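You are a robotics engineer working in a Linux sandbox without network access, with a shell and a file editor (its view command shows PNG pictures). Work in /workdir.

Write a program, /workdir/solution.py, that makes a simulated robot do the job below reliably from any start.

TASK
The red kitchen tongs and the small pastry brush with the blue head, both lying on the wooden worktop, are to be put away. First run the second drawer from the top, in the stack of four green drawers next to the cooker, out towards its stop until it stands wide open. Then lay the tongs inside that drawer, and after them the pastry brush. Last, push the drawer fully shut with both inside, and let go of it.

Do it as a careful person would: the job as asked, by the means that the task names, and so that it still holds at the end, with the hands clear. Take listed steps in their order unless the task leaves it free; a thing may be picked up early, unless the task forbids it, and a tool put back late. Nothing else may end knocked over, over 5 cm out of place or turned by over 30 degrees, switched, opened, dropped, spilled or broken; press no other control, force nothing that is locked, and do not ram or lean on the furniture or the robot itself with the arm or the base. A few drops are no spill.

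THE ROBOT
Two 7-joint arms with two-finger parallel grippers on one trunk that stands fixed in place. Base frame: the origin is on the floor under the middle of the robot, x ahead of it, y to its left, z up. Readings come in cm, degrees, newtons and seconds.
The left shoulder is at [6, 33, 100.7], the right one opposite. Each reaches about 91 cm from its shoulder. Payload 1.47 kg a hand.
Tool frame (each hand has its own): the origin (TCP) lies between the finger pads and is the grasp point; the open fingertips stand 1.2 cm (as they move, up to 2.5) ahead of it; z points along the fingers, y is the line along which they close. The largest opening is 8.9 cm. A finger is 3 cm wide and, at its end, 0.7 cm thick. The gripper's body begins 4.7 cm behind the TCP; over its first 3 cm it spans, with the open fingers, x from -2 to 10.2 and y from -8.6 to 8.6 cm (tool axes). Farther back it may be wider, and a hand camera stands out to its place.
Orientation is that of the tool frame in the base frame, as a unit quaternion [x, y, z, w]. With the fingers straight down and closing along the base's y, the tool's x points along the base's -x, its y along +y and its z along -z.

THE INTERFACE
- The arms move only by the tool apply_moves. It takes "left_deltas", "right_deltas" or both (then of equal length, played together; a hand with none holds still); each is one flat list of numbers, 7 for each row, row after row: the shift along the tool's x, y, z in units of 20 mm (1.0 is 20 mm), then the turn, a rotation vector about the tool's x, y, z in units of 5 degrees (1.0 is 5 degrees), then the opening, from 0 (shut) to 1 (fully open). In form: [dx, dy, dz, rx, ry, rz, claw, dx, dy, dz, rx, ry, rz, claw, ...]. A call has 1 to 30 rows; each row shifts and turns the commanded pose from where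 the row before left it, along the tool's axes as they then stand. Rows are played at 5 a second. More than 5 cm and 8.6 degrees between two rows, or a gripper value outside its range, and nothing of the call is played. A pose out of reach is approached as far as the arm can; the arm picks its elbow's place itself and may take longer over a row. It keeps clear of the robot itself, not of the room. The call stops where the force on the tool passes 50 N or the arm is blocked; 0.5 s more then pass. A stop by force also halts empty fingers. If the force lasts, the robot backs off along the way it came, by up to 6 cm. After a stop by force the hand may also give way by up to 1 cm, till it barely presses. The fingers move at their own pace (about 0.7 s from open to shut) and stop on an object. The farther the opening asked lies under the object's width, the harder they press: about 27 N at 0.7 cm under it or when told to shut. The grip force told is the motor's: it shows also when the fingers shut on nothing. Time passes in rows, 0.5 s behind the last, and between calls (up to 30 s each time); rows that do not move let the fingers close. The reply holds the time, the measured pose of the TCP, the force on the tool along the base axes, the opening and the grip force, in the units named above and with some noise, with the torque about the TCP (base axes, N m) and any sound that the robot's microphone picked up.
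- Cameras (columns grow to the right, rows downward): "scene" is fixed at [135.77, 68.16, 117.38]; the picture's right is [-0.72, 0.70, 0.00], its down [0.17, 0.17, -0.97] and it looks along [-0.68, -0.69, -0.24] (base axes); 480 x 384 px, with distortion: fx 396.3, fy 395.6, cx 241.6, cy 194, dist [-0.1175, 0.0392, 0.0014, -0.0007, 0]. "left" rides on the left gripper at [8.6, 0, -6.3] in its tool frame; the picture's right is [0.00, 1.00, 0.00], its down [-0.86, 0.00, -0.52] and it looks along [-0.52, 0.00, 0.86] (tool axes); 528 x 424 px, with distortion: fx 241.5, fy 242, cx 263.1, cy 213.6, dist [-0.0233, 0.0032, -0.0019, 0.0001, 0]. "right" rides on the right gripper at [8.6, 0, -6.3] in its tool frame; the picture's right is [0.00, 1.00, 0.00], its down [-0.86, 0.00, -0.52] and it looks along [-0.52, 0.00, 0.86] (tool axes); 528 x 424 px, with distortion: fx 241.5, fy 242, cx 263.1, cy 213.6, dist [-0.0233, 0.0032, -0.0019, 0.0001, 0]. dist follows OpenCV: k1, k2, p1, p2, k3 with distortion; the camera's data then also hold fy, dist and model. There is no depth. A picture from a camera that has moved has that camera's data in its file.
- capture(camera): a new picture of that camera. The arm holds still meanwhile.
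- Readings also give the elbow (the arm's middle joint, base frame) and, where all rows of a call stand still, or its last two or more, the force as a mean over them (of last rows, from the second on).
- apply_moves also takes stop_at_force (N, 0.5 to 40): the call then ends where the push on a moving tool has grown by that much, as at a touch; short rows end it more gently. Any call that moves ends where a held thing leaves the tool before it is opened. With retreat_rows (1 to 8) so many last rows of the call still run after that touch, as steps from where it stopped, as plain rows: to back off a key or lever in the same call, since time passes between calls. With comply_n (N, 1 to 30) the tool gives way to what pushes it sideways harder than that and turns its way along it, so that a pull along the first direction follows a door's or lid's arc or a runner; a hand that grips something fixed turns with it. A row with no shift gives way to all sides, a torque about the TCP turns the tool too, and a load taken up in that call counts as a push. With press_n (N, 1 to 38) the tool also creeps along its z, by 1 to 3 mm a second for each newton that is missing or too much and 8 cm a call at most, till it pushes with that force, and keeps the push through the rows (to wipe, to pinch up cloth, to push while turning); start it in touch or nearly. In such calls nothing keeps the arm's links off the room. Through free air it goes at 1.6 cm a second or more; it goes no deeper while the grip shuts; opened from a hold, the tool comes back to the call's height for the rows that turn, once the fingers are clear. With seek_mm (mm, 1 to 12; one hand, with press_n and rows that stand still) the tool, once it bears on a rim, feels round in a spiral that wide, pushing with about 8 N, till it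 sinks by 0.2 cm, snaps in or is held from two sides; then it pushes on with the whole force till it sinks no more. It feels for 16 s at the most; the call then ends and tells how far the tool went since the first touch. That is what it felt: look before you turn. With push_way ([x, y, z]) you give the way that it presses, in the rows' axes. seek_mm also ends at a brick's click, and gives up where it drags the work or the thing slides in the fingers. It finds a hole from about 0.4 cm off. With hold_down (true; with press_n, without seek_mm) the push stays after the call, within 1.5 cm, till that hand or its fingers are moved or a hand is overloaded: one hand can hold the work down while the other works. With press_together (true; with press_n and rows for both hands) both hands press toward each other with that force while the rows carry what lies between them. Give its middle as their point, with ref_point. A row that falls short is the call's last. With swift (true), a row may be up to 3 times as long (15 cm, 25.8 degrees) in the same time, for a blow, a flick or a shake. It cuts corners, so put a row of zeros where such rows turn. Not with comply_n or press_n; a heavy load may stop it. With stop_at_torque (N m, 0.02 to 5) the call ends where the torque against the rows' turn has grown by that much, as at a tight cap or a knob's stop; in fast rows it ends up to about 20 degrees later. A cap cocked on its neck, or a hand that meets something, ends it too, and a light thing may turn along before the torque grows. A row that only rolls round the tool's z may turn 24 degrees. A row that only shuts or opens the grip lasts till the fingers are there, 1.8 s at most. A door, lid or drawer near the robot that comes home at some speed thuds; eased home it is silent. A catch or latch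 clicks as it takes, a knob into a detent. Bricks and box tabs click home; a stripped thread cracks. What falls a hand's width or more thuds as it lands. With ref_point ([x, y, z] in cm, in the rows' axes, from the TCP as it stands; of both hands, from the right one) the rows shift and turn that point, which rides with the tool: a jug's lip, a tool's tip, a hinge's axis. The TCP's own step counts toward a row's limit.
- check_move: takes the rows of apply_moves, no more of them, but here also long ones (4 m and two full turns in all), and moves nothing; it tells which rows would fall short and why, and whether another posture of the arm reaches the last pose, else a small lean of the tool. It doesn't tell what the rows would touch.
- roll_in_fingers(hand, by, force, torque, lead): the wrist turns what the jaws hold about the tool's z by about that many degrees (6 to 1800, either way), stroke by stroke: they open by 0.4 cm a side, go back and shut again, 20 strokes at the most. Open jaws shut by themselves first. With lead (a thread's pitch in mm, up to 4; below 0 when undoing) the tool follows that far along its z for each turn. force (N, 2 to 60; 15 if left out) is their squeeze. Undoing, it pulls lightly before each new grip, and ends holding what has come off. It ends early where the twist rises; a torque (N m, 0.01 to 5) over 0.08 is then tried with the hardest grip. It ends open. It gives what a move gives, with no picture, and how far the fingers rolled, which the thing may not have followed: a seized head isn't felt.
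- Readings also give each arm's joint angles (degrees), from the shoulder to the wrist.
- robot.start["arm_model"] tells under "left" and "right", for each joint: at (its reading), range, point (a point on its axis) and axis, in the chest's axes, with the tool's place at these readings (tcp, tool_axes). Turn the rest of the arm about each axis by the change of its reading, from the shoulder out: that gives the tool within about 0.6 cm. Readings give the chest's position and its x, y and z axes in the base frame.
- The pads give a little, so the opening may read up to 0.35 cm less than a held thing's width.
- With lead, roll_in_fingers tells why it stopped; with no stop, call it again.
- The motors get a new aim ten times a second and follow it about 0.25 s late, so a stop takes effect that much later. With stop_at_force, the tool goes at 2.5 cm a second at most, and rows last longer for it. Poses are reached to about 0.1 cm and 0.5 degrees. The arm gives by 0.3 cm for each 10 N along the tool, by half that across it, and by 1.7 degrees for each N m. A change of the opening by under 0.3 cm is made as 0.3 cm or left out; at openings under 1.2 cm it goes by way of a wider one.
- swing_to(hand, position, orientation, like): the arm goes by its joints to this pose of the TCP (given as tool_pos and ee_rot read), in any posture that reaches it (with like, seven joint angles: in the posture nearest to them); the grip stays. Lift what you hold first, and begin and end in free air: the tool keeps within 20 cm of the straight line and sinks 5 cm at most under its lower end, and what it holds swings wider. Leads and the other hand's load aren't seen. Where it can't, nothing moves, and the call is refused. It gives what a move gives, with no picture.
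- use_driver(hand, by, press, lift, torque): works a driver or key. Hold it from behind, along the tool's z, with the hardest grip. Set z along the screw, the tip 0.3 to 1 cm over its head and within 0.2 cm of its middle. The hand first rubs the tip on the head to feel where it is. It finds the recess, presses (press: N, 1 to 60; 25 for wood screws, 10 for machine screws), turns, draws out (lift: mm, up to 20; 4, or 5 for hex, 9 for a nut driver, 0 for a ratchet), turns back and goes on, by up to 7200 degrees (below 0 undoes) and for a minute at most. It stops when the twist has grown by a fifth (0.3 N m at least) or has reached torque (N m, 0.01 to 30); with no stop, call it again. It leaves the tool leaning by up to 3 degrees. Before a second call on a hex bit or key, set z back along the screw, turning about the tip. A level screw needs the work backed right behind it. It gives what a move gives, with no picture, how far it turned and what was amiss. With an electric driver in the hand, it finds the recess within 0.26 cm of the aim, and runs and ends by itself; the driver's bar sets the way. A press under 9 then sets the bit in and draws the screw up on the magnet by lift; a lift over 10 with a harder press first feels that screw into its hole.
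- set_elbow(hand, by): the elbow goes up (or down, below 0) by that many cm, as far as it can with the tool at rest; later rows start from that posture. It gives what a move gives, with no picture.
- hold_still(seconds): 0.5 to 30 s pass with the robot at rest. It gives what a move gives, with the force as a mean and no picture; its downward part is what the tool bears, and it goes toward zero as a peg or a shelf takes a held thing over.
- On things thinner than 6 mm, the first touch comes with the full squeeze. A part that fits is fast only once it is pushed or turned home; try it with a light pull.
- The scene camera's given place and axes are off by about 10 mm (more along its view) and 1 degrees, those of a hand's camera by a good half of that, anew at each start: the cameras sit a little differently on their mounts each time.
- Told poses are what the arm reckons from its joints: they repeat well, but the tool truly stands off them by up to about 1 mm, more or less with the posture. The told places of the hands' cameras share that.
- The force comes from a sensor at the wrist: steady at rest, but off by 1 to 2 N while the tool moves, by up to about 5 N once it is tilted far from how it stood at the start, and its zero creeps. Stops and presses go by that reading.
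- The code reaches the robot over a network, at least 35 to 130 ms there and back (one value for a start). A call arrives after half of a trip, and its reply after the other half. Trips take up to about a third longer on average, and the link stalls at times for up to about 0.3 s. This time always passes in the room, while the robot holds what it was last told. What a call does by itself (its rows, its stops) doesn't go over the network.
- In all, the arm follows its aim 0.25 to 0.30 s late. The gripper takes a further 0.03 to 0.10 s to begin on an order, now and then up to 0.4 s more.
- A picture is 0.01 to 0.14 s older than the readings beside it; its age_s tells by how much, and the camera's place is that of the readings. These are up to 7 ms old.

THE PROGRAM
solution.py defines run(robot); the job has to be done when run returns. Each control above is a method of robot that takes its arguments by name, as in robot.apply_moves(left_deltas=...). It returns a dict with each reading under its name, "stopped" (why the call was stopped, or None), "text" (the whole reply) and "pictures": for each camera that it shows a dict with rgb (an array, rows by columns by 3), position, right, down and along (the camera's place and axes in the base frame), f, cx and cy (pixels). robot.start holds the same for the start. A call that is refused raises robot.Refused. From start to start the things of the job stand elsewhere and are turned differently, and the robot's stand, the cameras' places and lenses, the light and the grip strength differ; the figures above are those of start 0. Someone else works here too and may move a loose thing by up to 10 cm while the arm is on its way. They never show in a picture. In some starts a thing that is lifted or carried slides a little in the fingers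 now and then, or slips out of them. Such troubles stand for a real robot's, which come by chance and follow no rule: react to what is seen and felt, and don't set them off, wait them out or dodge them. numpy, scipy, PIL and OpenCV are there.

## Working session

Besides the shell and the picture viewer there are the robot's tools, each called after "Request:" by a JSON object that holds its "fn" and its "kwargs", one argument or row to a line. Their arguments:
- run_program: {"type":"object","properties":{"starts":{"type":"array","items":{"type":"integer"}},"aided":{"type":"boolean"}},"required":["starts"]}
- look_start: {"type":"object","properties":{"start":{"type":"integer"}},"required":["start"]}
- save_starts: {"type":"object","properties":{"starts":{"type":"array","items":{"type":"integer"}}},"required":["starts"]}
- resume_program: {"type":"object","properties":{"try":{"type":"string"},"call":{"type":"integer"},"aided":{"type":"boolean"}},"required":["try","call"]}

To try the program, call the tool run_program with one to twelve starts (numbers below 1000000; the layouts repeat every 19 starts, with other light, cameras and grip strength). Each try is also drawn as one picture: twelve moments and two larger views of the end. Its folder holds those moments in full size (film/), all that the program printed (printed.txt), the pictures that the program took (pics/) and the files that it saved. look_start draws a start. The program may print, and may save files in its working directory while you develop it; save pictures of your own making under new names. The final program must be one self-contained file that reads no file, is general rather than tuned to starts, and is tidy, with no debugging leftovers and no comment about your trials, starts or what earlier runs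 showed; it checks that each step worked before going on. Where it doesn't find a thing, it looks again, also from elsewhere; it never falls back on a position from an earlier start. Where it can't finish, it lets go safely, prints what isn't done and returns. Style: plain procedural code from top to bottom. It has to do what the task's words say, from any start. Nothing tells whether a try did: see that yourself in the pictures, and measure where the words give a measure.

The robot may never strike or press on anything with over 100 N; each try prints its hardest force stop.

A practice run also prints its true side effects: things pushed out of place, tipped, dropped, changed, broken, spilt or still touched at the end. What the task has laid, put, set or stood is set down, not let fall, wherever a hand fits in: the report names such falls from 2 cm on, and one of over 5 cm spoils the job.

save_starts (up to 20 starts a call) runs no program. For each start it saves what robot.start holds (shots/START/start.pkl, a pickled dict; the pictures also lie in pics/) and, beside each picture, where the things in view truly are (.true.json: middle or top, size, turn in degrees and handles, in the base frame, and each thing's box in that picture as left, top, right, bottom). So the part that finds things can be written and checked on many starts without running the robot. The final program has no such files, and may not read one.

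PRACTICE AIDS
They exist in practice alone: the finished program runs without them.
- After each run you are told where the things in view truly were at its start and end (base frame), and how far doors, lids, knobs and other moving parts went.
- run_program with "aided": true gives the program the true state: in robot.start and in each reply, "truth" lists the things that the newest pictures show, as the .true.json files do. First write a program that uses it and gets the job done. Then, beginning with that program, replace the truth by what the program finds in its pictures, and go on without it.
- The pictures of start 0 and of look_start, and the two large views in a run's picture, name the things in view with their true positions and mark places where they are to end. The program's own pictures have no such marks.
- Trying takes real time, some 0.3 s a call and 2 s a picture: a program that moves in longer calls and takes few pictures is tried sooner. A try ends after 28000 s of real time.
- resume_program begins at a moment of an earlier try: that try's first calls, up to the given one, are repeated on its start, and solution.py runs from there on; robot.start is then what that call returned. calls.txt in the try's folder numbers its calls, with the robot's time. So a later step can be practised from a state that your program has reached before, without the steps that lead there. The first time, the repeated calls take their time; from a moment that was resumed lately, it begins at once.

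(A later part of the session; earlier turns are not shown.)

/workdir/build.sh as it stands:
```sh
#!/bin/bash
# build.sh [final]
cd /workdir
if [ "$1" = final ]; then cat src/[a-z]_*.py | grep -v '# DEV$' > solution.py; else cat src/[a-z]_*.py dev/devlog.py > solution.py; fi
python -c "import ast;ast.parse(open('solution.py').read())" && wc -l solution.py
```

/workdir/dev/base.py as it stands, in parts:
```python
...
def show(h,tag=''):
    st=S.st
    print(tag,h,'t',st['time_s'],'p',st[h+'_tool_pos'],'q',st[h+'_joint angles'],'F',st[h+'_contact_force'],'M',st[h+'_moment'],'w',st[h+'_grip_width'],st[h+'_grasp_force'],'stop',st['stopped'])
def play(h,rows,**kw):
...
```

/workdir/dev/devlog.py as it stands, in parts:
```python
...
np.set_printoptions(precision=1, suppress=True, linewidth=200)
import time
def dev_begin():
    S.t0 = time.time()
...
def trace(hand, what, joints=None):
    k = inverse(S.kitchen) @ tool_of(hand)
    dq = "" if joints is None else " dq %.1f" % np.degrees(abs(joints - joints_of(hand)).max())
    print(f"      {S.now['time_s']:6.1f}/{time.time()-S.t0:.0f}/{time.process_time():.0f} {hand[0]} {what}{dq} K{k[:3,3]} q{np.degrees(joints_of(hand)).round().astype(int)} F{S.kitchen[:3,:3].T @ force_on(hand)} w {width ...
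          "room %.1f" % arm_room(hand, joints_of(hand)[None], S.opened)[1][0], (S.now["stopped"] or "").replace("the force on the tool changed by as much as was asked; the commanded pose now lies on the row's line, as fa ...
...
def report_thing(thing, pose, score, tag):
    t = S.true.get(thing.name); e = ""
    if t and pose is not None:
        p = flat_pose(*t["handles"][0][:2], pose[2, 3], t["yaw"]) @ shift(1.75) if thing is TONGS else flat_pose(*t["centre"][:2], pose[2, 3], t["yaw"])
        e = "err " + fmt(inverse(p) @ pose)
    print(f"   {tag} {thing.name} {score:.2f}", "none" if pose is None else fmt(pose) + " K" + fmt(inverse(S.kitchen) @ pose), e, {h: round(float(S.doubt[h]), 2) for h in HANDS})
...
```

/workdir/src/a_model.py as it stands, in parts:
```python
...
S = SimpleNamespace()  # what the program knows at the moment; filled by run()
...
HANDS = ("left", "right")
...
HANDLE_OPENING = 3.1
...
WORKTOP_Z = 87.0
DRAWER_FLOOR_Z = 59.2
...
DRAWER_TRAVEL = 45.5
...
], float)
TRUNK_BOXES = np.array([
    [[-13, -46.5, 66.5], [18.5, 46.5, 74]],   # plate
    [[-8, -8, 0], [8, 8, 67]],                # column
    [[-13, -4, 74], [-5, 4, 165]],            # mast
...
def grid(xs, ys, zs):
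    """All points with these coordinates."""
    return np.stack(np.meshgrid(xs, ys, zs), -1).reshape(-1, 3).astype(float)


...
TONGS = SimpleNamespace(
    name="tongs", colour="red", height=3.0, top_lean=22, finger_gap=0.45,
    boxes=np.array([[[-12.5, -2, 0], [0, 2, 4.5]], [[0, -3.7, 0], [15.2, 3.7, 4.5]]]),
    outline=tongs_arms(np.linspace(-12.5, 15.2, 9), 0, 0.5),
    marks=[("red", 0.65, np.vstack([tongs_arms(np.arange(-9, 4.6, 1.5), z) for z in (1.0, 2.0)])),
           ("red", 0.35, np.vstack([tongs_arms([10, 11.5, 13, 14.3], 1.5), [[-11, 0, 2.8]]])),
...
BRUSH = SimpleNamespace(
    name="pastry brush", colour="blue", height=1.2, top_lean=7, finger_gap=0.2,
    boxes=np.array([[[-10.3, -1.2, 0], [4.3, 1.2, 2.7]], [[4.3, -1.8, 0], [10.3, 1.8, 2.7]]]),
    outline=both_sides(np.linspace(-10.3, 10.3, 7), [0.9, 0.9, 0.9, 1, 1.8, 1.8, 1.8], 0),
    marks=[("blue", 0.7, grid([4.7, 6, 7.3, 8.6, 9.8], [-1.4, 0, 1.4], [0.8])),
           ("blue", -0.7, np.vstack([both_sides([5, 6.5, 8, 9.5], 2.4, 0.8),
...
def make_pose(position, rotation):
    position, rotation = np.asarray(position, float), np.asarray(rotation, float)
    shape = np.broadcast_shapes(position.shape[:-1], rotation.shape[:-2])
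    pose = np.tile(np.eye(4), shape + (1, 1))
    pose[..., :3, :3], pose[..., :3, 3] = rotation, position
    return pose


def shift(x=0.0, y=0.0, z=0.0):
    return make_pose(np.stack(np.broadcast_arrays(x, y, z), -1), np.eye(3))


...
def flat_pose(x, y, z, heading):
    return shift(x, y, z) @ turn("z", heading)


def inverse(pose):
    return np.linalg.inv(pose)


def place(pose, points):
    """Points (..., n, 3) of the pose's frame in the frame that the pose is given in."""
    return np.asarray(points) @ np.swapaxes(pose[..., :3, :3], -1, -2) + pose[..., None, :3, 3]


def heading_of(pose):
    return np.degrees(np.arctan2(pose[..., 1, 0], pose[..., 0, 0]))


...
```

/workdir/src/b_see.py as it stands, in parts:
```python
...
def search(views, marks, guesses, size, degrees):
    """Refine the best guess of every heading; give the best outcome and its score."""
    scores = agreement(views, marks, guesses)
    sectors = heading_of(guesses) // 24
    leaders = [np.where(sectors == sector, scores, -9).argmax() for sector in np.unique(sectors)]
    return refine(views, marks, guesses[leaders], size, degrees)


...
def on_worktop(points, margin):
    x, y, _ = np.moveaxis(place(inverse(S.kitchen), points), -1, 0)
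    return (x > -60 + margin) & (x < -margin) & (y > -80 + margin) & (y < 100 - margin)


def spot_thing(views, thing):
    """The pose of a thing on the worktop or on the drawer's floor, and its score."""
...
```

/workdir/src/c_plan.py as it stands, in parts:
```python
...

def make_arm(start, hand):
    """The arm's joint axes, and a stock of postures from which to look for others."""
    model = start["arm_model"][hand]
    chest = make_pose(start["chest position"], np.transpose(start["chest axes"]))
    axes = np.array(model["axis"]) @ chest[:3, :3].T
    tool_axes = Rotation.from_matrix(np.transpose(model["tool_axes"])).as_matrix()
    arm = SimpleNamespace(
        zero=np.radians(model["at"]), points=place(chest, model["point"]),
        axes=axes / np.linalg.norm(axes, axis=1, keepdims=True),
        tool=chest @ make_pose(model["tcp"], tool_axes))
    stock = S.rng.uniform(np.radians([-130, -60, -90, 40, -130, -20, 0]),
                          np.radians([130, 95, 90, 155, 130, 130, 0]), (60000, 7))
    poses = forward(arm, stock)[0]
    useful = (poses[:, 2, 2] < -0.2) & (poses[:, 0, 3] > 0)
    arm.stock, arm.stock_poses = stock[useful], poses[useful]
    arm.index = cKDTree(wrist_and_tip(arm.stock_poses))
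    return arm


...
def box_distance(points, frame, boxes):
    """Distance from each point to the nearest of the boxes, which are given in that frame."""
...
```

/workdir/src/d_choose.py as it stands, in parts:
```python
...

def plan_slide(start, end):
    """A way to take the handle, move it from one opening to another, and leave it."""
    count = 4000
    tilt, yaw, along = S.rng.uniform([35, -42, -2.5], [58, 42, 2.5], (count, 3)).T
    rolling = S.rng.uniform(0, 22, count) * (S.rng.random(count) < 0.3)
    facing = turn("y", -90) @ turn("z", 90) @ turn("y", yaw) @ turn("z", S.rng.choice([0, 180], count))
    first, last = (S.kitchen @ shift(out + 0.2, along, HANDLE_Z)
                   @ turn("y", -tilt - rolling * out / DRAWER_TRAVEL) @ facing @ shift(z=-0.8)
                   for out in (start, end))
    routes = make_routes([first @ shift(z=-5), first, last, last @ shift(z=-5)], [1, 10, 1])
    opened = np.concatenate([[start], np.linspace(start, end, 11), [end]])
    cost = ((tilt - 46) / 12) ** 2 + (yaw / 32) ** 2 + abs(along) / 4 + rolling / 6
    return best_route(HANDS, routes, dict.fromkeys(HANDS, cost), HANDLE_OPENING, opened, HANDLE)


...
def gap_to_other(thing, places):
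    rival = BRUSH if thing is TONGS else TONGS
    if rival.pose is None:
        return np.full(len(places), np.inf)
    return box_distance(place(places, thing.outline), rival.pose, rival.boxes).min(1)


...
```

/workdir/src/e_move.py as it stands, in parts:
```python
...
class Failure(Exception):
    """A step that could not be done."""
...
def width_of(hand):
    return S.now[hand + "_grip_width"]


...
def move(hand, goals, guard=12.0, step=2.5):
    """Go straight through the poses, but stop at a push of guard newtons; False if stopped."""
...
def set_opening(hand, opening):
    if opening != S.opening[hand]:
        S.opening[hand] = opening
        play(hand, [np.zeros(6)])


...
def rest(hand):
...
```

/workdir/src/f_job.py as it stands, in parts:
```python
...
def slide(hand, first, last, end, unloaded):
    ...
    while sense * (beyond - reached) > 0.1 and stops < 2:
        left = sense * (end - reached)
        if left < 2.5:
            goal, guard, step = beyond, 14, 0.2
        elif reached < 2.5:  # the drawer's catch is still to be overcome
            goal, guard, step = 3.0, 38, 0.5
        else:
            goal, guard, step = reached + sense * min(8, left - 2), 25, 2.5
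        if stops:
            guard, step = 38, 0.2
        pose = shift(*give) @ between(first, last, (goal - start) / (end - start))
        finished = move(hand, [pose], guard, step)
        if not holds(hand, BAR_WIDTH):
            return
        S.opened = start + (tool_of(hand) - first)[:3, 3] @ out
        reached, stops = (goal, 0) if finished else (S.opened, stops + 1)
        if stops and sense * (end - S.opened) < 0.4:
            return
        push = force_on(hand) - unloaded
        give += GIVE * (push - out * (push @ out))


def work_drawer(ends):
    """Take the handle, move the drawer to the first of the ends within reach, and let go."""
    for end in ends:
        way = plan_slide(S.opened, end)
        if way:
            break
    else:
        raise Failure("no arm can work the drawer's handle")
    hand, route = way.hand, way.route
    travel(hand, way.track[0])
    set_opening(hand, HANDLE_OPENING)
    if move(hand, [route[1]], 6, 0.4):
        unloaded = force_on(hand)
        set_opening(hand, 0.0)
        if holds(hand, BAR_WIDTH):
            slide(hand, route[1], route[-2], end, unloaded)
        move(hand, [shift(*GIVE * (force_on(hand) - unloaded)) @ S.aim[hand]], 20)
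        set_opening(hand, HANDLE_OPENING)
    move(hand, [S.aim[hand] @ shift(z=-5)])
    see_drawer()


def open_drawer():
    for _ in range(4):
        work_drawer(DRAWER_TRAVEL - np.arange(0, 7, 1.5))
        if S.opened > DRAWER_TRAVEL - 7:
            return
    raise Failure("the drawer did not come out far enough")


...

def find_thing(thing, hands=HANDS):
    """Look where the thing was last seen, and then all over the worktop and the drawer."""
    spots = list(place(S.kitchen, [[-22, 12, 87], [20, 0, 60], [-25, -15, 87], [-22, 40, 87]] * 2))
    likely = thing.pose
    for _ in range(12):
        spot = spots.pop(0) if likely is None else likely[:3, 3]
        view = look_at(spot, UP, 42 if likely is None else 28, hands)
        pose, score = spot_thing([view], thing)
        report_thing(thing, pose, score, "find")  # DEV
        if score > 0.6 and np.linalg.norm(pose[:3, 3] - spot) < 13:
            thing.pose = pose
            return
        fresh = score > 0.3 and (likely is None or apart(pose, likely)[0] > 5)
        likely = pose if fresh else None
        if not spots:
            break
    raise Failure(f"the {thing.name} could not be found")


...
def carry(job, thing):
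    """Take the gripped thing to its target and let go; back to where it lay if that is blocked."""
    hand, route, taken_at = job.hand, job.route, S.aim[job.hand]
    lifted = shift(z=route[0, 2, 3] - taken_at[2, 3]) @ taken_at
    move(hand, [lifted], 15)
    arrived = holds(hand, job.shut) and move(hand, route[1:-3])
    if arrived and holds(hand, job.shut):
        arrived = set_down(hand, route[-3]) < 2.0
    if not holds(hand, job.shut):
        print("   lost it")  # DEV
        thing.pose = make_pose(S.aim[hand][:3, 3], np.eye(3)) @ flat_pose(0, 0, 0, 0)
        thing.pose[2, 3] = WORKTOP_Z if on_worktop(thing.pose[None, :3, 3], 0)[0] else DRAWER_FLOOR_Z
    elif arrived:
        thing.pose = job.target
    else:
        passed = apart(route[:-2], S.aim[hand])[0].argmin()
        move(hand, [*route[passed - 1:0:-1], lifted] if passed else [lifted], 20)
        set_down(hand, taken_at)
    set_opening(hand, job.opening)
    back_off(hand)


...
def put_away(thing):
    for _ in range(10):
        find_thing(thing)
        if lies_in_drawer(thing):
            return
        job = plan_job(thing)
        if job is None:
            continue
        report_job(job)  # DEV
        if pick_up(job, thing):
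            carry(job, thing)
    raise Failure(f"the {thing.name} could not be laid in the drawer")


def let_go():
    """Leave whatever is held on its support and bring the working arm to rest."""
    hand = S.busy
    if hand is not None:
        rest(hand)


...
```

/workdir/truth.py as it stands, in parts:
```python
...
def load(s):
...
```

View /workdir/v.jpg

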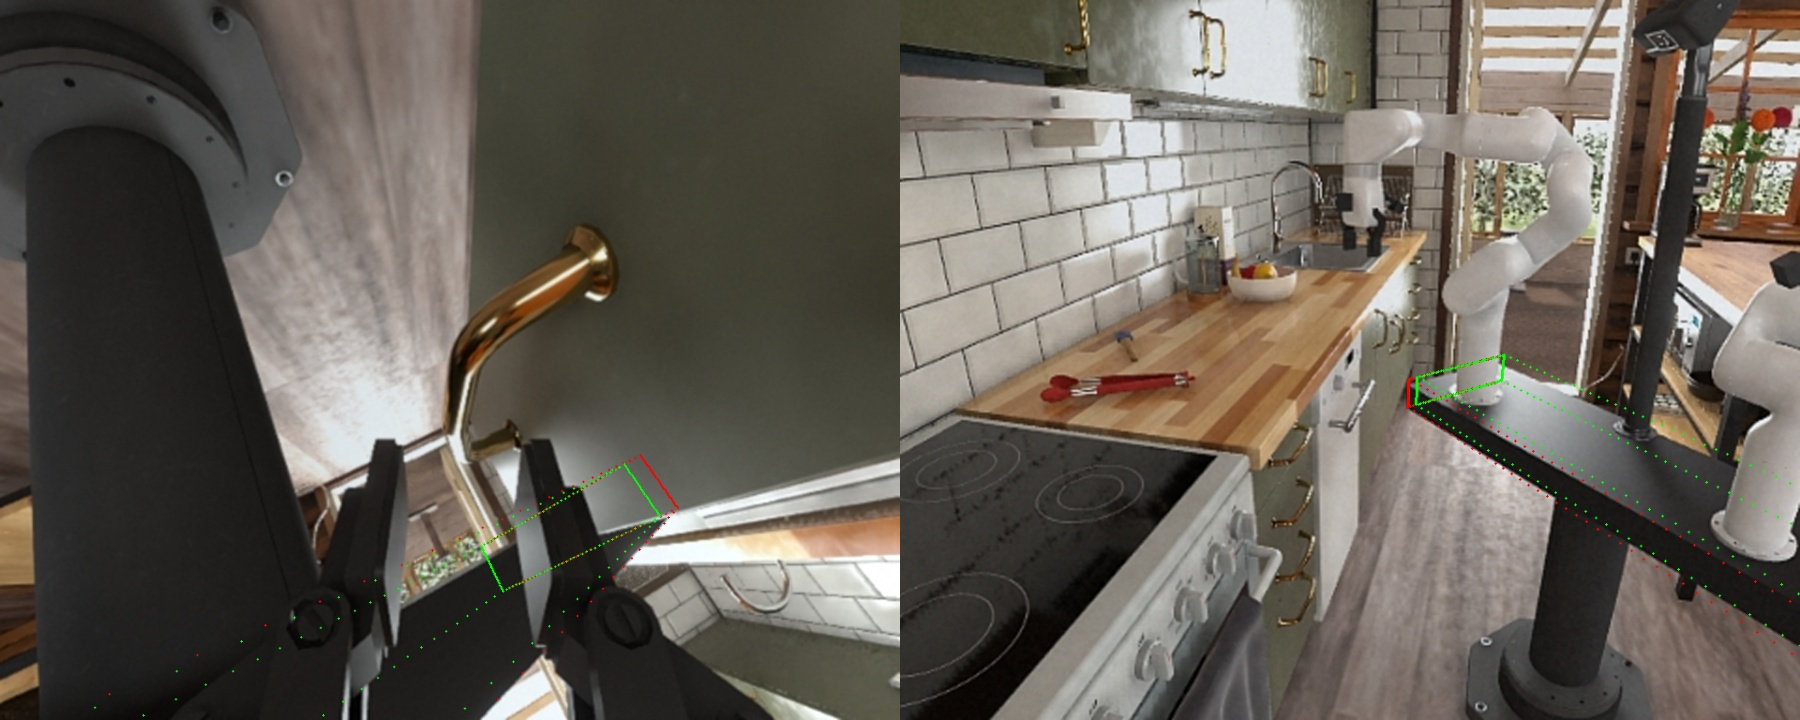

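```bash
cd /workdir && python - <<'E'
import re
def sub(f,a,b):
    s=open(f).read(); assert s.count(a)==1,(f,a,s.count(a)); open(f,'w').write(s.replace(a,b))
sub('src/a_model.py',"""TRUNK_BOXES = np.array([
    [[-13, -46.5, 66.5], [18.5, 46.5, 74]],   # plate
""","""PLATE_BOX = np.array([[[-13, -46.5, 66.5], [16.3, 46.5, 74]]])
TRUNK_BOXES = np.array([
    [[-13, -46.5, 66.5], [18.5, 46.5, 74]],   # plate, with room to spare
""")
sub('src/b_see.py',"(y > -80 + margin)","(y > -32 + margin)")
sub('src/d_choose.py','''def plan_slide(start, end):''','''def free_travel():
    """How far the drawer can come out: to its stop, or until it nears the robot's own plate."""
    outs = np.linspace(0, DRAWER_TRAVEL, 200)
    fronts = place(S.kitchen @ shift(outs), grid([-4], np.linspace(-19.2, 19.2, 40), [68]))
    free = box_distance(fronts, np.eye(4), PLATE_BOX).min(1) > 0
    return outs[np.logical_and.accumulate(free)].max(initial=0)


def plan_slide(start, end):''')
sub('src/f_job.py',"""        if stops:
            guard, step = 38, 0.2
""","""        if stops and left > 0.8:
            guard, step = 38, 0.2
""")
sub('src/f_job.py',"""        if stops and sense * (end - S.opened) < 0.4:
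            return
""","")
sub('src/f_job.py',"""    for _ in range(4):
        work_drawer(DRAWER_TRAVEL - np.arange(0, 7, 1.5))
        if S.opened > DRAWER_TRAVEL - 7:
            return
""","""    widest = free_travel()
    for slack in (1.5, 3, 5, 7):
        ends = widest - np.arange(0, 7, 1.5)
        work_drawer([end for end in ends if end > S.opened + 1])
        if S.opened > max(widest - slack, 0.7 * DRAWER_TRAVEL):
            return
""")
sub('src/f_job.py',"""        pose, score = spot_thing([view], thing)
        report_thing(thing, pose, score, "find")  # DEV
""","""        note_other(view, thing)
        pose, score = spot_thing([view], thing)
        report_thing(thing, pose, score, "find")  # DEV
""")
sub('src/f_job.py','''def find_thing(thing, hands=HANDS):
''','''def note_other(view, thing):
    """Keep track of the other thing as well, so as to stay clear of it."""
    pose, score = spot_thing([view], other_thing(thing))
    if score > 0.65:
        other_thing(thing).pose = pose
        report_thing(other_thing(thing), pose, score, "other")  # DEV


def find_thing(thing):
''')
sub('src/f_job.py',"42 if likely is None else 28, hands)","42 if likely is None else 28)")
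sub('src/d_choose.py',"    rival = BRUSH if thing is TONGS else TONGS\n","    rival = other_thing(thing)\n")
sub('src/c_plan.py','''def make_arm(start, hand):''','''def other_thing(thing):
    return BRUSH if thing is TONGS else TONGS


def make_arm(start, hand):''')
sub('src/f_job.py',"""        thing.pose = make_pose(S.aim[hand][:3, 3], np.eye(3)) @ flat_pose(0, 0, 0, 0)
        thing.pose[2, 3] = WORKTOP_Z if on_worktop(thing.pose[None, :3, 3], 0)[0] else DRAWER_FLOOR_Z
""","""        last = S.aim[hand] @ inverse(job.after)
        level = WORKTOP_Z if on_worktop(last[None, :3, 3], 0)[0] else DRAWER_FLOOR_Z
        thing.pose = flat_pose(*last[:2, 3], level, heading_of(last))
""")
sub('src/f_job.py',"""    for _ in range(10):
        find_thing(thing)""","""    for _ in range(14):
        find_thing(thing)""")
sub('src/f_job.py',"""    if hand is not None:
        rest(hand)
""","""    if hand is None:
        return
    if S.opening[hand] == 0:
        move(hand, [shift(z=-35) @ S.aim[hand]], 5)
        set_opening(hand, HANDLE_OPENING)
        move(hand, [S.aim[hand] @ shift(z=-5)])
    rest(hand)
""")
# dev log to file
s=open('dev/devlog.py').read()
s=s.replace("import time\n","""import time, builtins
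def print(*a, **k):
    with open("trace.txt", "a") as f: builtins.print(*a, file=f)
    t = " ".join(map(str, a))
    if t.startswith(("Stopped", "The ", "   lost", "   refused")): builtins.print(t)
""")
s=s.replace('w {width_of(hand)}"','w {width_of(hand)} g {S.now[hand+"_grasp_force"]}"'.replace('"_grasp_force"',"'_grasp_force'"))
open('dev/devlog.py','w').write(s)
E
./build.sh && python - <<'E'
exec(open('/workdir/dev/off.py').read())
for s in (0,2,4,14,15):
    d,th,K=load(s); S.kitchen=K; print(s,free_travel(),free_travel()==DRAWER_TRAVEL,(free_travel()-np.arange(0,7,1.5))[0] in (0,DRAWER_TRAVEL))
E
```

```text
1294 solution.py
0 45.5 True True
2 45.5 True True
4 45.5 True True
14 45.5 True True
15 38.18341708542713 False False
```

```bash
cd /workdir && python - <<'E'
def sub(f,a,b):
    s=open(f).read(); assert s.count(a)==1,(f,a,s.count(a)); open(f,'w').write(s.replace(a,b))
sub('src/f_job.py',"""    for end in ends:
        way = plan_slide(S.opened, end)
        if way:
            break
    else:
        raise Failure("no arm can work the drawer's handle")
""","""    for end in ends:
        way = plan_slide(S.opened, end)
        if way:
            break
    else:
        return
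""")
E
./build.sh
```

```text
1294 solution.py
```

Request:
{"fn": "run_program", "kwargs": {
  "starts": [3,4,5,6,7,13,14,34],
  "aided": true
}}

```text
start 3: the program ran to its end; ended at 380 s after 171 calls; force stops 0; side effects: none; picture: runs/010_start3/film.png
truly, at the start (base frame, cm): second left kitchen unit drawer middle [85.4, -25.3, 61.0], slid to 0.0 (shut 0.0, open 45.5); tongs middle [79.0, -41.7, 88.5], turned 137.0 degrees; pastry brush middle [57.5, -45.0, 87.6], turned 140.0 degrees; dishwasher program dial middle [45.4, -33.1, 75.1], turned to 0.0 degrees (shut 0.0, open 240.0); dishwasher power button middle [53.1, -26.6, 74.5], slid to -0.0 (shut 0.0, open 0.2); dishwasher start button middle [28.3, -51.4, 74.5], slid to -0.0 (shut 0.0, open 0.2)
truly, at the end (base frame, cm): second left kitchen unit drawer middle [85.4, -25.3, 61.0], slid to 0.0 (shut 0.0, open 45.5); lemon middle [46.3, -72.4, 94.7], turned 169.0 degrees; clementine middle [43.6, -71.7, 89.8], turned 135.0 degrees; clementine middle [49.2, -72.7, 89.7], turned 136.0 degrees; fruit bowl middle [46.0, -75.7, 90.9], turned 135.0 degrees; pepper middle [46.2, -79.5, 91.2], turned 164.0 degrees; banana middle [53.0, -76.9, 94.2], turned 175.0 degrees; dishwasher program dial middle [45.4, -33.1, 75.1], turned to 0.0 degrees (shut 0.0, open 240.0)
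truly, parts that move: second left kitchen unit drawer slides from 0 (shut) to 455 (open) mm: 0 at the start, 0 to 455 on the way, 0 at the end; dishwasher program dial turns from 0 (shut) to 240 (open) degrees: 0 at the start, 0 to 0 on the way, 0 at the end; dishwasher power button slides from 0 (shut) to 2 (open) mm: -0 at the start, -0 to -0 on the way, -0 at the end; dishwasher start button slides from 0 (shut) to 2 (open) mm: -0 at the start, -0 to -0 on the way, -0 at the end; cooker front right knob turns from 180 (shut) to 0 (open) degrees: 180 at the start, 180 to 180 on the way, 180 at the end; cooker back right knob turns from 180 (shut) to 0 (open) degrees: 180 at the start, 180 to 180 on the way, 180 at the end; top left kitchen unit drawer slides from 0 (shut) to 455 (open) mm: 0 at the start, 0 to 0 on the way, 0 at the end; oven temperature knob turns from 0 (shut) to 260 (open) degrees: -0 at the start, -0 to -0 on the way, -0 at the end
   lost it
The tongs and the pastry brush are in the drawer, and the drawer is shut.

start 4: the program ran to its end; ended at 1103 s after 334 calls; force stops 0; side effects: none; picture: runs/010_start4/film.png
truly, at the start (base frame, cm): second left kitchen unit drawer middle [42.5, -78.2, 61.0], slid to 0.0 (shut 0.0, open 45.5); tongs middle [56.1, -91.8, 88.5], turned -69.0 degrees; pastry brush middle [14.7, -88.7, 87.6], turned -130.0 degrees; dishwasher program dial middle [8.7, -55.5, 75.1], turned to 0.0 degrees (shut 0.0, open 240.0); lemon middle [-18.4, -83.9, 94.7], turned 124.0 degrees
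truly, at the end (base frame, cm): second left kitchen unit drawer middle [42.5, -32.7, 61.0], slid to 45.5 (shut 0.0, open 45.5); tongs middle [47.5, -35.3, 60.7], turned -85.0 degrees; second left kitchen unit drawer inside top [42.5, -39.0, 59.2], turned 180.0 degrees; pastry brush middle [21.5, -88.5, 87.6], turned -143.0 degrees; dishwasher program dial middle [8.7, -55.5, 75.1], turned to 0.0 degrees (shut 0.0, open 240.0)
truly, parts that move: second left kitchen unit drawer slides from 0 (shut) to 455 (open) mm: 0 at the start, 0 to 455 on the way, 455 at the end; dishwasher program dial turns from 0 (shut) to 240 (open) degrees: 0 at the start, 0 to 0 on the way, 0 at the end; cooker front right knob turns from 180 (shut) to 0 (open) degrees: 180 at the start, 180 to 180 on the way, 180 at the end; cooker back right knob turns from 180 (shut) to 0 (open) degrees: 180 at the start, 180 to 180 on the way, 180 at the end; top left kitchen unit drawer slides from 0 (shut) to 455 (open) mm: 0 at the start, 0 to 0 on the way, 0 at the end; dishwasher power button slides from 0 (shut) to 2 (open) mm: -0 at the start, -0 to -0 on the way, -0 at the end; third left kitchen unit drawer slides from 0 (shut) to 455 (open) mm: 0 at the start, 0 to 0 on the way, 0 at the end; oven temperature knob turns from 0 (shut) to 260 (open) degrees: -0 at the start, -0 to -0 on the way, -0 at the end
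   lost it
   lost it
   lost it
   lost it
   lost it
   lost it
Stopped: the pastry brush could not be laid in the drawer. Not done: lay the pastry brush in it, push the drawer shut

start 5: the program ran to its end; ended at 304 s after 132 calls; force stops 0; side effects: none; picture: runs/010_start5/film.png
truly, at the start (base frame, cm): second left kitchen unit drawer middle [85.4, -25.3, 61.0], slid to 0.0 (shut 0.0, open 45.5); tongs middle [81.7, -6.7, 88.5], turned 15.0 degrees; pastry brush middle [39.5, -50.7, 87.6], turned 172.0 degrees; dishwasher program dial middle [45.4, -33.1, 75.1], turned to 0.0 degrees (shut 0.0, open 240.0); dishwasher power button middle [53.1, -26.6, 74.5], slid to -0.0 (shut 0.0, open 0.2); dishwasher start button middle [28.3, -51.4, 74.5], slid to -0.0 (shut 0.0, open 0.2)
truly, at the end (base frame, cm): second left kitchen unit drawer middle [85.4, -25.3, 61.0], slid to 0.0 (shut 0.0, open 45.5); lemon middle [46.3, -72.4, 94.7], turned 169.0 degrees; clementine middle [43.6, -71.7, 89.8], turned 135.0 degrees; clementine middle [49.2, -72.7, 89.7], turned 136.0 degrees; fruit bowl middle [46.0, -75.7, 90.9], turned 135.0 degrees; pepper middle [46.2, -79.5, 91.2], turned 164.0 degrees; banana middle [53.0, -76.9, 94.2], turned 175.0 degrees; dishwasher program dial middle [45.4, -33.1, 75.1], turned to 0.0 degrees (shut 0.0, open 240.0)
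truly, parts that move: second left kitchen unit drawer slides from 0 (shut) to 455 (open) mm: 0 at the start, 0 to 455 on the way, 0 at the end; dishwasher program dial turns from 0 (shut) to 240 (open) degrees: 0 at the start, 0 to 0 on the way, 0 at the end; dishwasher power button slides from 0 (shut) to 2 (open) mm: -0 at the start, -0 to -0 on the way, -0 at the end; dishwasher start button slides from 0 (shut) to 2 (open) mm: -0 at the start, -0 to -0 on the way, -0 at the end; cooker front right knob turns from 180 (shut) to 0 (open) degrees: 180 at the start, 180 to 180 on the way, 180 at the end; top left kitchen unit drawer slides from 0 (shut) to 455 (open) mm: 0 at the start, 0 to 0 on the way, 0 at the end; cooker back right knob turns from 180 (shut) to 0 (open) degrees: 180 at the start, 180 to 180 on the way, 180 at the end; oven temperature knob turns from 0 (shut) to 260 (open) degrees: -0 at the start, -0 to -0 on the way, -0 at the end
The tongs and the pastry brush are in the drawer, and the drawer is shut.

start 6: the program ran to its end; ended at 295 s after 127 calls; force stops 0; side effects: none; picture: runs/010_start6/film.png
truly, at the start (base frame, cm): second left kitchen unit drawer middle [81.8, -28.8, 61.0], slid to 0.0 (shut 0.0, open 45.5); tongs middle [90.2, -23.8, 88.5], turned 170.0 degrees; pastry brush middle [48.9, -35.8, 87.6], turned 17.0 degrees; dishwasher program dial middle [41.8, -36.6, 75.1], turned to 0.0 degrees (shut 0.0, open 240.0); dishwasher power button middle [49.6, -30.2, 74.5], slid to -0.0 (shut 0.0, open 0.2)
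truly, at the end (base frame, cm): second left kitchen unit drawer middle [81.8, -28.8, 61.0], slid to -0.0 (shut 0.0, open 45.5); lemon middle [42.8, -75.9, 94.7], turned 169.0 degrees; clementine middle [40.0, -75.2, 89.8], turned 135.0 degrees; clementine middle [45.7, -76.2, 89.7], turned 136.0 degrees; dishwasher program dial middle [41.8, -36.6, 75.1], turned to 0.0 degrees (shut 0.0, open 240.0); fruit bowl middle [42.4, -79.2, 90.9], turned 135.0 degrees; banana middle [49.5, -80.5, 94.2], turned 175.0 degrees; pepper middle [42.7, -83.0, 91.2], turned 164.0 degrees
truly, parts that move: second left kitchen unit drawer slides from 0 (shut) to 455 (open) mm: 0 at the start, 0 to 455 on the way, -0 at the end; dishwasher program dial turns from 0 (shut) to 240 (open) degrees: 0 at the start, 0 to 0 on the way, 0 at the end; dishwasher power button slides from 0 (shut) to 2 (open) mm: -0 at the start, -0 to -0 on the way, -0 at the end; dishwasher start button slides from 0 (shut) to 2 (open) mm: -0 at the start, -0 to -0 on the way, -0 at the end; cooker front right knob turns from 180 (shut) to 0 (open) degrees: 180 at the start, 180 to 180 on the way, 180 at the end; top left kitchen unit drawer slides from 0 (shut) to 455 (open) mm: 0 at the start, 0 to 0 on the way, 0 at the end; cooker back right knob turns from 180 (shut) to 0 (open) degrees: 180 at the start, 180 to 180 on the way, 180 at the end; third left kitchen unit drawer slides from 0 (shut) to 455 (open) mm: 0 at the start, 0 to 0 on the way, 0 at the end
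The tongs and the pastry brush are in the drawer, and the drawer is shut.

start 7: the program ran to its end; ended at 298 s after 134 calls; force stops 0; side effects: none; picture: runs/010_start7/film.png
truly, at the start (base frame, cm): second left kitchen unit drawer middle [88.9, 21.7, 61.0], slid to 0.0 (shut 0.0, open 45.5); tongs middle [66.2, 26.4, 88.5], turned -135.0 degrees; pastry brush middle [76.4, 21.9, 87.6], turned 56.0 degrees; cooker front right knob middle [50.4, 25.9, 78.7], turned to 180.0 degrees (shut 180.0, open 0.0); cooker back right knob middle [44.7, 31.6, 78.7], turned to 180.0 degrees (shut 180.0, open 0.0); oven temperature knob middle [38.4, 38.0, 78.7], turned to -0.0 degrees (shut 0.0, open 260.0); hood fan switch middle [59.3, 41.6, 137.1], slid to 0.0 (shut 0.0, open 3.6)
truly, at the end (base frame, cm): second left kitchen unit drawer middle [88.9, 21.7, 61.0], slid to -0.0 (shut 0.0, open 45.5); tongs middle [89.0, 24.0, 60.7], turned -138.0 degrees; pastry brush middle [98.1, 21.5, 59.8], turned 41.0 degrees; oven function knob middle [32.0, 44.3, 78.7], turned to -0.0 degrees (shut 0.0, open 90.0); cooker back left knob middle [25.6, 50.7, 78.7], turned to 180.0 degrees (shut 180.0, open 0.0); oven temperature knob middle [38.4, 38.0, 78.7], turned to -0.0 degrees (shut 0.0, open 260.0); cooker front left knob middle [20.0, 56.3, 78.7], turned to 180.0 degrees (shut 180.0, open 0.0); cooker back right knob middle [44.7, 31.6, 78.7], turned to 180.0 degrees (shut 180.0, open 0.0); cooker front right knob middle [50.4, 25.9, 78.7], turned to 180.0 degrees (shut 180.0, open 0.0); hood fan switch middle [59.3, 41.6, 137.1], slid to 0.0 (shut 0.0, open 3.6); hood visor middle [60.6, 59.9, 137.3], slid to 11.5 (shut 0.0,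 open 11.5)
truly, parts that move: second left kitchen unit drawer slides from 0 (shut) to 455 (open) mm: 0 at the start, 0 to 455 on the way, -0 at the end; cooker front right knob turns from 180 (shut) to 0 (open) degrees: 180 at the start, 180 to 180 on the way, 180 at the end; cooker back right knob turns from 180 (shut) to 0 (open) degrees: 180 at the start, 180 to 180 on the way, 180 at the end; oven temperature knob turns from 0 (shut) to 260 (open) degrees: -0 at the start, -0 to -0 on the way, -0 at the end; hood fan switch slides from 0 (shut) to 36 (open) mm: 0 at the start, 0 to 0 on the way, 0 at the end; oven function knob turns from 0 (shut) to 90 (open) degrees: -0 at the start, -0 to -0 on the way, -0 at the end; cooker back left knob turns from 180 (shut) to 0 (open) degrees: 180 at the start, 180 to 180 on the way, 180 at the end; hood visor slides from 0 (shut) to 115 (open) mm: 115 at the start, 115 to 115 on the way, 115 at the end
   lost it
The tongs and the pastry brush are in the drawer, and the drawer is shut.

start 13: the program ran to its end; ended at 282 s after 128 calls; force stops 0; side effects: none; picture: runs/010_start13/film.png
truly, at the start (base frame, cm): second left kitchen unit drawer middle [81.8, 28.8, 61.0], slid to 0.0 (shut 0.0, open 45.5); tongs middle [82.4, 41.3, 88.5], turned -46.0 degrees; pastry brush middle [61.2, 20.6, 87.6], turned -48.0 degrees; cooker front right knob middle [43.3, 33.0, 78.7], turned to 180.0 degrees (shut 180.0, open 0.0); cooker back right knob middle [37.7, 38.7, 78.7], turned to 180.0 degrees (shut 180.0, open 0.0); oven temperature knob middle [31.3, 45.0, 78.7], turned to -0.0 degrees (shut 0.0, open 260.0)
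truly, at the end (base frame, cm): second left kitchen unit drawer middle [81.8, 28.8, 61.0], slid to 0.0 (shut 0.0, open 45.5); tongs middle [82.5, 28.7, 60.7], turned 12.0 degrees; pastry brush middle [80.2, 38.7, 59.8], turned 27.0 degrees; oven temperature knob middle [31.3, 45.0, 78.7], turned to -0.0 degrees (shut 0.0, open 260.0); oven function knob middle [24.9, 51.4, 78.7], turned to -0.0 degrees (shut 0.0, open 90.0); cooker back right knob middle [37.7, 38.7, 78.7], turned to 180.0 degrees (shut 180.0, open 0.0); cooker back left knob middle [18.6, 57.8, 78.7], turned to 180.0 degrees (shut 180.0, open 0.0); cooker front right knob middle [43.3, 33.0, 78.7], turned to 180.0 degrees (shut 180.0, open 0.0); cooker front left knob middle [12.9, 63.4, 78.7], turned to 180.0 degrees (shut 180.0, open 0.0); hood visor middle [53.5, 67.0, 137.3], slid to 11.5 (shut 0.0, open 11.5)
truly, parts that move: second left kitchen unit drawer slides from 0 (shut) to 455 (open) mm: 0 at the start, 0 to 455 on the way, 0 at the end; cooker front right knob turns from 180 (shut) to 0 (open) degrees: 180 at the start, 180 to 180 on the way, 180 at the end; cooker back right knob turns from 180 (shut) to 0 (open) degrees: 180 at the start, 180 to 180 on the way, 180 at the end; oven temperature knob turns from 0 (shut) to 260 (open) degrees: -0 at the start, -0 to -0 on the way, -0 at the end; oven function knob turns from 0 (shut) to 90 (open) degrees: -0 at the start, -0 to -0 on the way, -0 at the end; cooker back left knob turns from 180 (shut) to 0 (open) degrees: 180 at the start, 180 to 180 on the way, 180 at the end; cooker front left knob turns from 180 (shut) to 0 (open) degrees: 180 at the start, 180 to 180 on the way, 180 at the end; hood visor slides from 0 (shut)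 to 115 (open) mm: 115 at the start, 115 to 115 on the way, 115 at the end
   lost it
The tongs and the pastry brush are in the drawer, and the drawer is shut.

start 14: the program ran to its end; ended at 339 s after 151 calls; force stops 0; side effects: none; picture: runs/010_start14/film.png
truly, at the start (base frame, cm): second left kitchen unit drawer middle [78.3, -32.3, 61.0], slid to 0.0 (shut 0.0, open 45.5); tongs middle [89.5, -21.0, 88.5], turned 154.0 degrees; pastry brush middle [76.7, -34.3, 87.6], turned -21.0 degrees; dishwasher program dial middle [38.3, -40.1, 75.1], turned to 0.0 degrees (shut 0.0, open 240.0); dishwasher power button middle [46.0, -33.7, 74.5], slid to -0.0 (shut 0.0, open 0.2)
truly, at the end (base frame, cm): second left kitchen unit drawer middle [78.3, -32.3, 61.0], slid to -0.0 (shut 0.0, open 45.5); lemon middle [39.3, -79.4, 94.7], turned 169.0 degrees; dishwasher program dial middle [38.3, -40.1, 75.1], turned to 0.0 degrees (shut 0.0, open 240.0); clementine middle [36.5, -78.8, 89.8], turned 135.0 degrees; clementine middle [42.2, -79.7, 89.7], turned 136.0 degrees; fruit bowl middle [38.9, -82.7, 90.9], turned 135.0 degrees
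truly, parts that move: second left kitchen unit drawer slides from 0 (shut) to 455 (open) mm: 0 at the start, 0 to 455 on the way, -0 at the end; dishwasher program dial turns from 0 (shut) to 240 (open) degrees: 0 at the start, 0 to 0 on the way, 0 at the end; dishwasher power button slides from 0 (shut) to 2 (open) mm: -0 at the start, -0 to -0 on the way, -0 at the end; dishwasher start button slides from 0 (shut) to 2 (open) mm: -0 at the start, -0 to -0 on the way, -0 at the end; top left kitchen unit drawer slides from 0 (shut) to 455 (open) mm: 0 at the start, 0 to 0 on the way, 0 at the end; cooker front right knob turns from 180 (shut) to 0 (open) degrees: 180 at the start, 180 to 180 on the way, 180 at the end; cooker back right knob turns from 180 (shut) to 0 (open) degrees: 180 at the start, 180 to 180 on the way, 180 at the end; oven temperature knob turns from 0 (shut) to 260 (open) degrees: -0 at the start, -0 to -0 on the way, -0 at the end
   lost it
   lost it
The tongs and the pastry brush are in the drawer, and the drawer is shut.

start 34: the program ran to its end; ended at 387 s after 184 calls; force stops 0; side effects: none; picture: runs/010_start34/film.png
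truly, at the start (base frame, cm): second left kitchen unit drawer middle [71.2, -46.5, 61.0], slid to 0.0 (shut 0.0, open 45.5); tongs middle [84.1, -47.3, 88.5], turned -20.0 degrees; pastry brush middle [76.2, -73.3, 87.6], turned -95.0 degrees; dishwasher program dial middle [31.2, -54.3, 75.1], turned to 0.0 degrees (shut 0.0, open 240.0)
truly, at the end (base frame, cm): second left kitchen unit drawer middle [71.2, -46.5, 61.0], slid to -0.0 (shut 0.0, open 45.5); dishwasher program dial middle [31.2, -54.3, 75.1], turned to 0.0 degrees (shut 0.0, open 240.0); dishwasher power button middle [38.9, -47.8, 74.5], slid to -0.0 (shut 0.0, open 0.2)
truly, parts that move: second left kitchen unit drawer slides from 0 (shut) to 455 (open) mm: 0 at the start, 0 to 383.1 on the way, -0 at the end; dishwasher program dial turns from 0 (shut) to 240 (open) degrees: 0 at the start, 0 to 0 on the way, 0 at the end; dishwasher power button slides from 0 (shut) to 2 (open) mm: -0 at the start, -0 to -0 on the way, -0 at the end; cooker front right knob turns from 180 (shut) to 0 (open) degrees: 180 at the start, 180 to 180 on the way, 180 at the end; top left kitchen unit drawer slides from 0 (shut) to 455 (open) mm: 0 at the start, 0 to 0 on the way, -0 at the end; cooker back right knob turns from 180 (shut) to 0 (open) degrees: 180 at the start, 180 to 180 on the way, 180 at the end; oven temperature knob turns from 0 (shut) to 260 (open) degrees: -0 at the start, -0 to -0 on the way, -0 at the end; third left kitchen unit drawer slides from 0 (shut) to 455 (open) mm: 0 at the start, 0 to 0 on the way, 0 at the end
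   lost it
   lost it
The tongs and the pastry brush are in the drawer, and the drawer is shut.
```

```bash
cd /workdir && cat > dev/lost.py <<'E'
import sys,re
for d in sys.argv[1:]:
    L=open(d+'/trace.txt').read().splitlines(); print('#',d)
    for i,l in enumerate(L):
        if l.startswith('=='): name=l[3:20]
        if l.startswith('   job'): job=l
        if 'touch early' in l:
            j=i+1; out=[]
            while j<len(L) and 'find' not in L[j] and 'other' not in L[j]: j+=1
            seg=L[i+1:j]; lost=any('lost it' in s for s in seg)
            ws=[(re.search(r'^\s*([\d.]+)/',s).group(1),re.search(r'K\[(.*?)\]',s).group(1).split()[-1],re.search(r' w (\S+) g (\S+)',s).groups()) for s in seg if ' play ' in s]
            ws=[f'{t}s z{z} w{w} g{g}' for t,z,(w,g) in ws[1:] if float(w)<4]
            print(' ',name[4:13],'LOST' if lost else 'ok  ',job[7:].split('->')[0],l.split()[-1],'|','; '.join(ws[:2]+ws[2:][-1:]))
E
python dev/lost.py runs/010_*
```

```text
# runs/010_start13
  the tongs LOST left cost 1.7 at 0,0 tilt 23 roll -4 skew 1 open 7.5 spare 0.99  0.01 | 109.2s z90.5 w1.27 g27.6; 111.1s z93.9 w1.27 g28.2; 139.8s z79.5 w0.0 g19.8
  the pastr ok   left cost 2.7 at 0,0 tilt 3 roll -0 skew 1 open 5.1 spare 0.45  0.05 | 182.6s z89.8 w2.09 g27.4; 184.6s z93.3 w2.09 g27.8; 213.5s z62. w2.09 g28.2
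# runs/010_start14
  the tongs ok   right cost 4.5 at 2,0 tilt 42 roll -4 skew 7 open 8.3 spare 1.04  -0.40 | 117.2s z90.1 w1.15 g28.4; 119.4s z94. w1.15 g28.1; 155.0s z62.5 w1.15 g28.1
  the pastr LOST right cost 1.7 at 0,0 tilt 8 roll 0 skew 0 open 5.1 spare 0.44  0.01 | 205.6s z90.5 w1.51 g27.0; 206.7s z91.8 w0.0 g16.3
  the pastr LOST right cost 2.1 at 0,0 tilt 6 roll -0 skew 1 open 5.1 spare 0.45  -0.40 | 232.7s z89.7 w2.16 g27.2; 234.9s z93.4 w2.16 g28.0; 266.7s z67.9 w0.0 g22.7
# runs/010_start3
  the tongs ok   right cost 1.0 at 0,0 tilt 19 roll 5 skew 1 open 7.4 spare 0.98  -0.40 | 110.7s z90.1 w1.27 g25.4; 112.9s z94. w1.27 g24.4; 152.6s z62.3 w1.27 g24.8
  the pastr ok   right cost 0.9 at 0,0 tilt 7 roll 0 skew 0 open 5.1 spare 0.44  0.01 | 185.3s z90.5 w0.0 g22.6
  the pastr LOST right cost 1.0 at 0,0 tilt 8 roll -0 skew 2 open 5.2 spare 0.46  0.02 | 215.0s z90.2 w1.83 g27.6; 216.2s z92. w0.0 g22.8
  the pastr ok   right cost 1.0 at 0,0 tilt 3 roll -1 skew 1 open 5.1 spare 0.44  0.01 | 244.4s z89.8 w0.0 g22.7
  the pastr ok   right cost 0.9 at 0,0 tilt 2 roll -1 skew 2 open 5.1 spare 0.44  0.01 | 269.3s z89.8 w2.16 g27.8; 271.2s z93.3 w2.16 g27.6; 311.6s z62. w2.16 g27.7
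# runs/010_start34
  the tongs ok   right cost 4.4 at 0,0 tilt 24 roll 4 skew 2 open 7.5 spare 1.01  0.00 | 83.8s z90.4 w1.23 g28.0; 85.8s z93.9 w1.23 g27.5; 123.0s z62.8 w1.23 g27.1
  the pastr ok   right cost 5.4 at 0,0 tilt 42 roll -1 skew 17 open 6.3 spare 0.50  0.02 | 155.2s z90.1 w0.0 g22.4
  the pastr ok   right cost 10.2 at -2,0 tilt 50 roll -6 skew 23 open 6.6 spare 0.36  -0.40 | 194.8s z90.1 w1.92 g28.2; 197.0s z93.7 w1.83 g27.6; 214.0s z90.1 w1.8 g27.9
  the pastr LOST right cost 3.0 at 0,0 tilt 6 roll 0 skew 1 open 5.1 spare 0.46  0.03 | 242.3s z89.8 w2.13 g27.7; 244.3s z93.4 w2.13 g27.7; 246.8s z93.3 w0.0 g20.8
  the pastr LOST right cost 3.1 at 0,0 tilt 6 roll -0 skew 0 open 5.1 spare 0.44  0.03 | 271.7s z89.8 w2.04 g27.8; 273.7s z93.3 w2.04 g27.5; 276.6s z93.2 w0.0 g21.9
  the pastr ok   right cost 2.6 at 0,0 tilt 5 roll -1 skew 0 open 5.1 spare 0.42  0.01 | 300.4s z89.8 w2.04 g28.4; 302.3s z93.4 w2.04 g27.7; 331.2s z62. w1.95 g27.6
# runs/010_start4
  the tongs ok   right cost 1.0 at 0,0 tilt 17 roll 2 skew 1 open 7.4 spare 1.09  0.01 | 90.3s z90.3 w1.28 g26.1; 92.3s z93.7 w1.28 g26.3; 132.3s z62.5 w1.28 g26.0
  the pastr ok   right cost 0.7 at 0,0 tilt 5 roll 0 skew 0 open 5.1 spare 0.44  0.02 | 163.4s z89.8 w2.12 g28.0; 165.4s z93.3 w2.12 g28.0; 247.4s z89.8 w2.12 g28.0
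  the pastr ok   right cost 0.8 at 0,0 tilt 4 roll 0 skew 1 open 5.1 spare 0.44  -0.01 | 276.9s z89.8 w2.12 g28.2; 278.9s z93.3 w2.12 g27.5; 358.7s z89.8 w2.12 g27.9
  the pastr ok   right cost 0.6 at 0,0 tilt 7 roll 0 skew 1 open 5.1 spare 0.45  0.04 | 392.5s z90.2 w1.64 g27.8; 394.5s z93.4 w1.64 g28.3; 471.4s z90.2 w1.6 g27.6
  the pastr LOST right cost 0.6 at 0,0 tilt 6 roll 1 skew 1 open 5.1 spare 0.44  0.03 | 498.2s z90.4 w1.56 g27.8; 499.6s z91.7 w0.0 g19.9
  the pastr ok   right cost 0.7 at 0,0 tilt 7 roll -1 skew 2 open 5.2 spare 0.44  0.02 | 543.4s z89.8 w2.12 g28.2; 545.4s z93.3 w2.12 g28.2; 628.3s z89.8 w2.12 g27.9
  the pastr LOST right cost 0.6 at 0,0 tilt 8 roll 0 skew 1 open 5.1 spare 0.46  0.06 | 654.1s z90.5 w1.52 g27.7; 655.3s z91.6 w0.0 g23.4
  the pastr LOST right cost 0.5 at 0,0 tilt 8 roll -0 skew 0 open 5.1 spare 0.44  0.02 | 684.1s z90.5 w1.52 g28.0; 685.4s z91.3 w0.0 g23.1
  the pastr LOST right cost 0.6 at 0,0 tilt 7 roll -0 skew 2 open 5.2 spare 0.46  0.02 | 710.9s z90.1 w1.84 g27.6; 712.0s z91.1 w0.0 g20.1
  the pastr ok   right cost 0.4 at 0,0 tilt 5 roll 0 skew 1 open 5.1 spare 0.45  0.04 | 735.8s z89.9 w2.04 g28.5; 737.8s z93.3 w2.04 g27.7; 816.0s z89.8 w2.04 g27.9
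  the pastr ok   right cost 0.7 at 0,0 tilt 5 roll -1 skew 1 open 5.1 spare 0.43  0.01 | 843.6s z89.9 w2.12 g27.8; 845.6s z93.3 w2.12 g28.0; 924.8s z89.9 w2.12 g27.5
  the pastr LOST right cost 0.6 at 0,0 tilt 7 roll 1 skew 1 open 5.1 spare 0.43  0.03 | 951.0s z90.5 w1.48 g28.2; 952.2s z91.4 w0.0 g22.7
  the pastr ok   right cost 0.4 at 0,0 tilt 4 roll 1 skew 2 open 5.1 spare 0.44  0.03 | 980.5s z89.9 w2.04 g28.8; 982.5s z93.3 w2.04 g28.0; 1058.6s z89.8 w2.04 g27.6
  the pastr LOST right cost 0.7 at 0,0 tilt 7 roll 1 skew 1 open 5.1 spare 0.44  0.01 | 1089.5s z90.6 w1.44 g28.2; 1090.8s z91.5 w0.0 g23.0
# runs/010_start5
  the tongs ok   right cost 1.8 at 0,0 tilt 28 roll -3 skew 0 open 7.5 spare 1.01  0.02 | 122.1s z90.5 w1.3 g27.8; 124.2s z93.9 w1.3 g28.2; 153.7s z62.7 w1.3 g27.9
  the pastr ok   right cost 1.5 at 0,0 tilt 1 roll -0 skew 2 open 5.1 spare 0.45  0.04 | 184.8s z89.7 w2.12 g27.7; 186.8s z93.2 w2.12 g27.5; 229.3s z61.9 w2.12 g27.9
# runs/010_start6
  the tongs ok   right cost 3.6 at 2,0 tilt 39 roll -4 skew 2 open 8.1 spare 1.03  -0.01 | 113.6s z90.5 w1.15 g27.9; 115.7s z93.9 w1.15 g28.2; 151.2s z62.7 w1.15 g28.1
  the pastr ok   right cost 1.7 at 0,0 tilt 4 roll -0 skew 0 open 5.1 spare 0.43  0.02 | 188.2s z89.8 w2.12 g27.8; 190.2s z93.4 w2.12 g27.9; 223.8s z62. w2.12 g28.0
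# runs/010_start7
  the tongs ok   left cost 1.0 at 0,0 tilt 5 roll -2 skew 2 open 7.3 spare 1.11  0.02 | 115.5s z90. w1.25 g26.9; 117.5s z93.6 w1.25 g26.5; 150.3s z62.3 w1.25 g26.7
  the pastr LOST right cost 5.4 at -2,0 tilt 38 roll 2 skew 8 open 5.8 spare 0.44  0.02 | 212.8s z90.2 w1.75 g27.9; 214.8s z93.6 w1.75 g28.4; 227.1s z93.7 w0.0 g20.1
```

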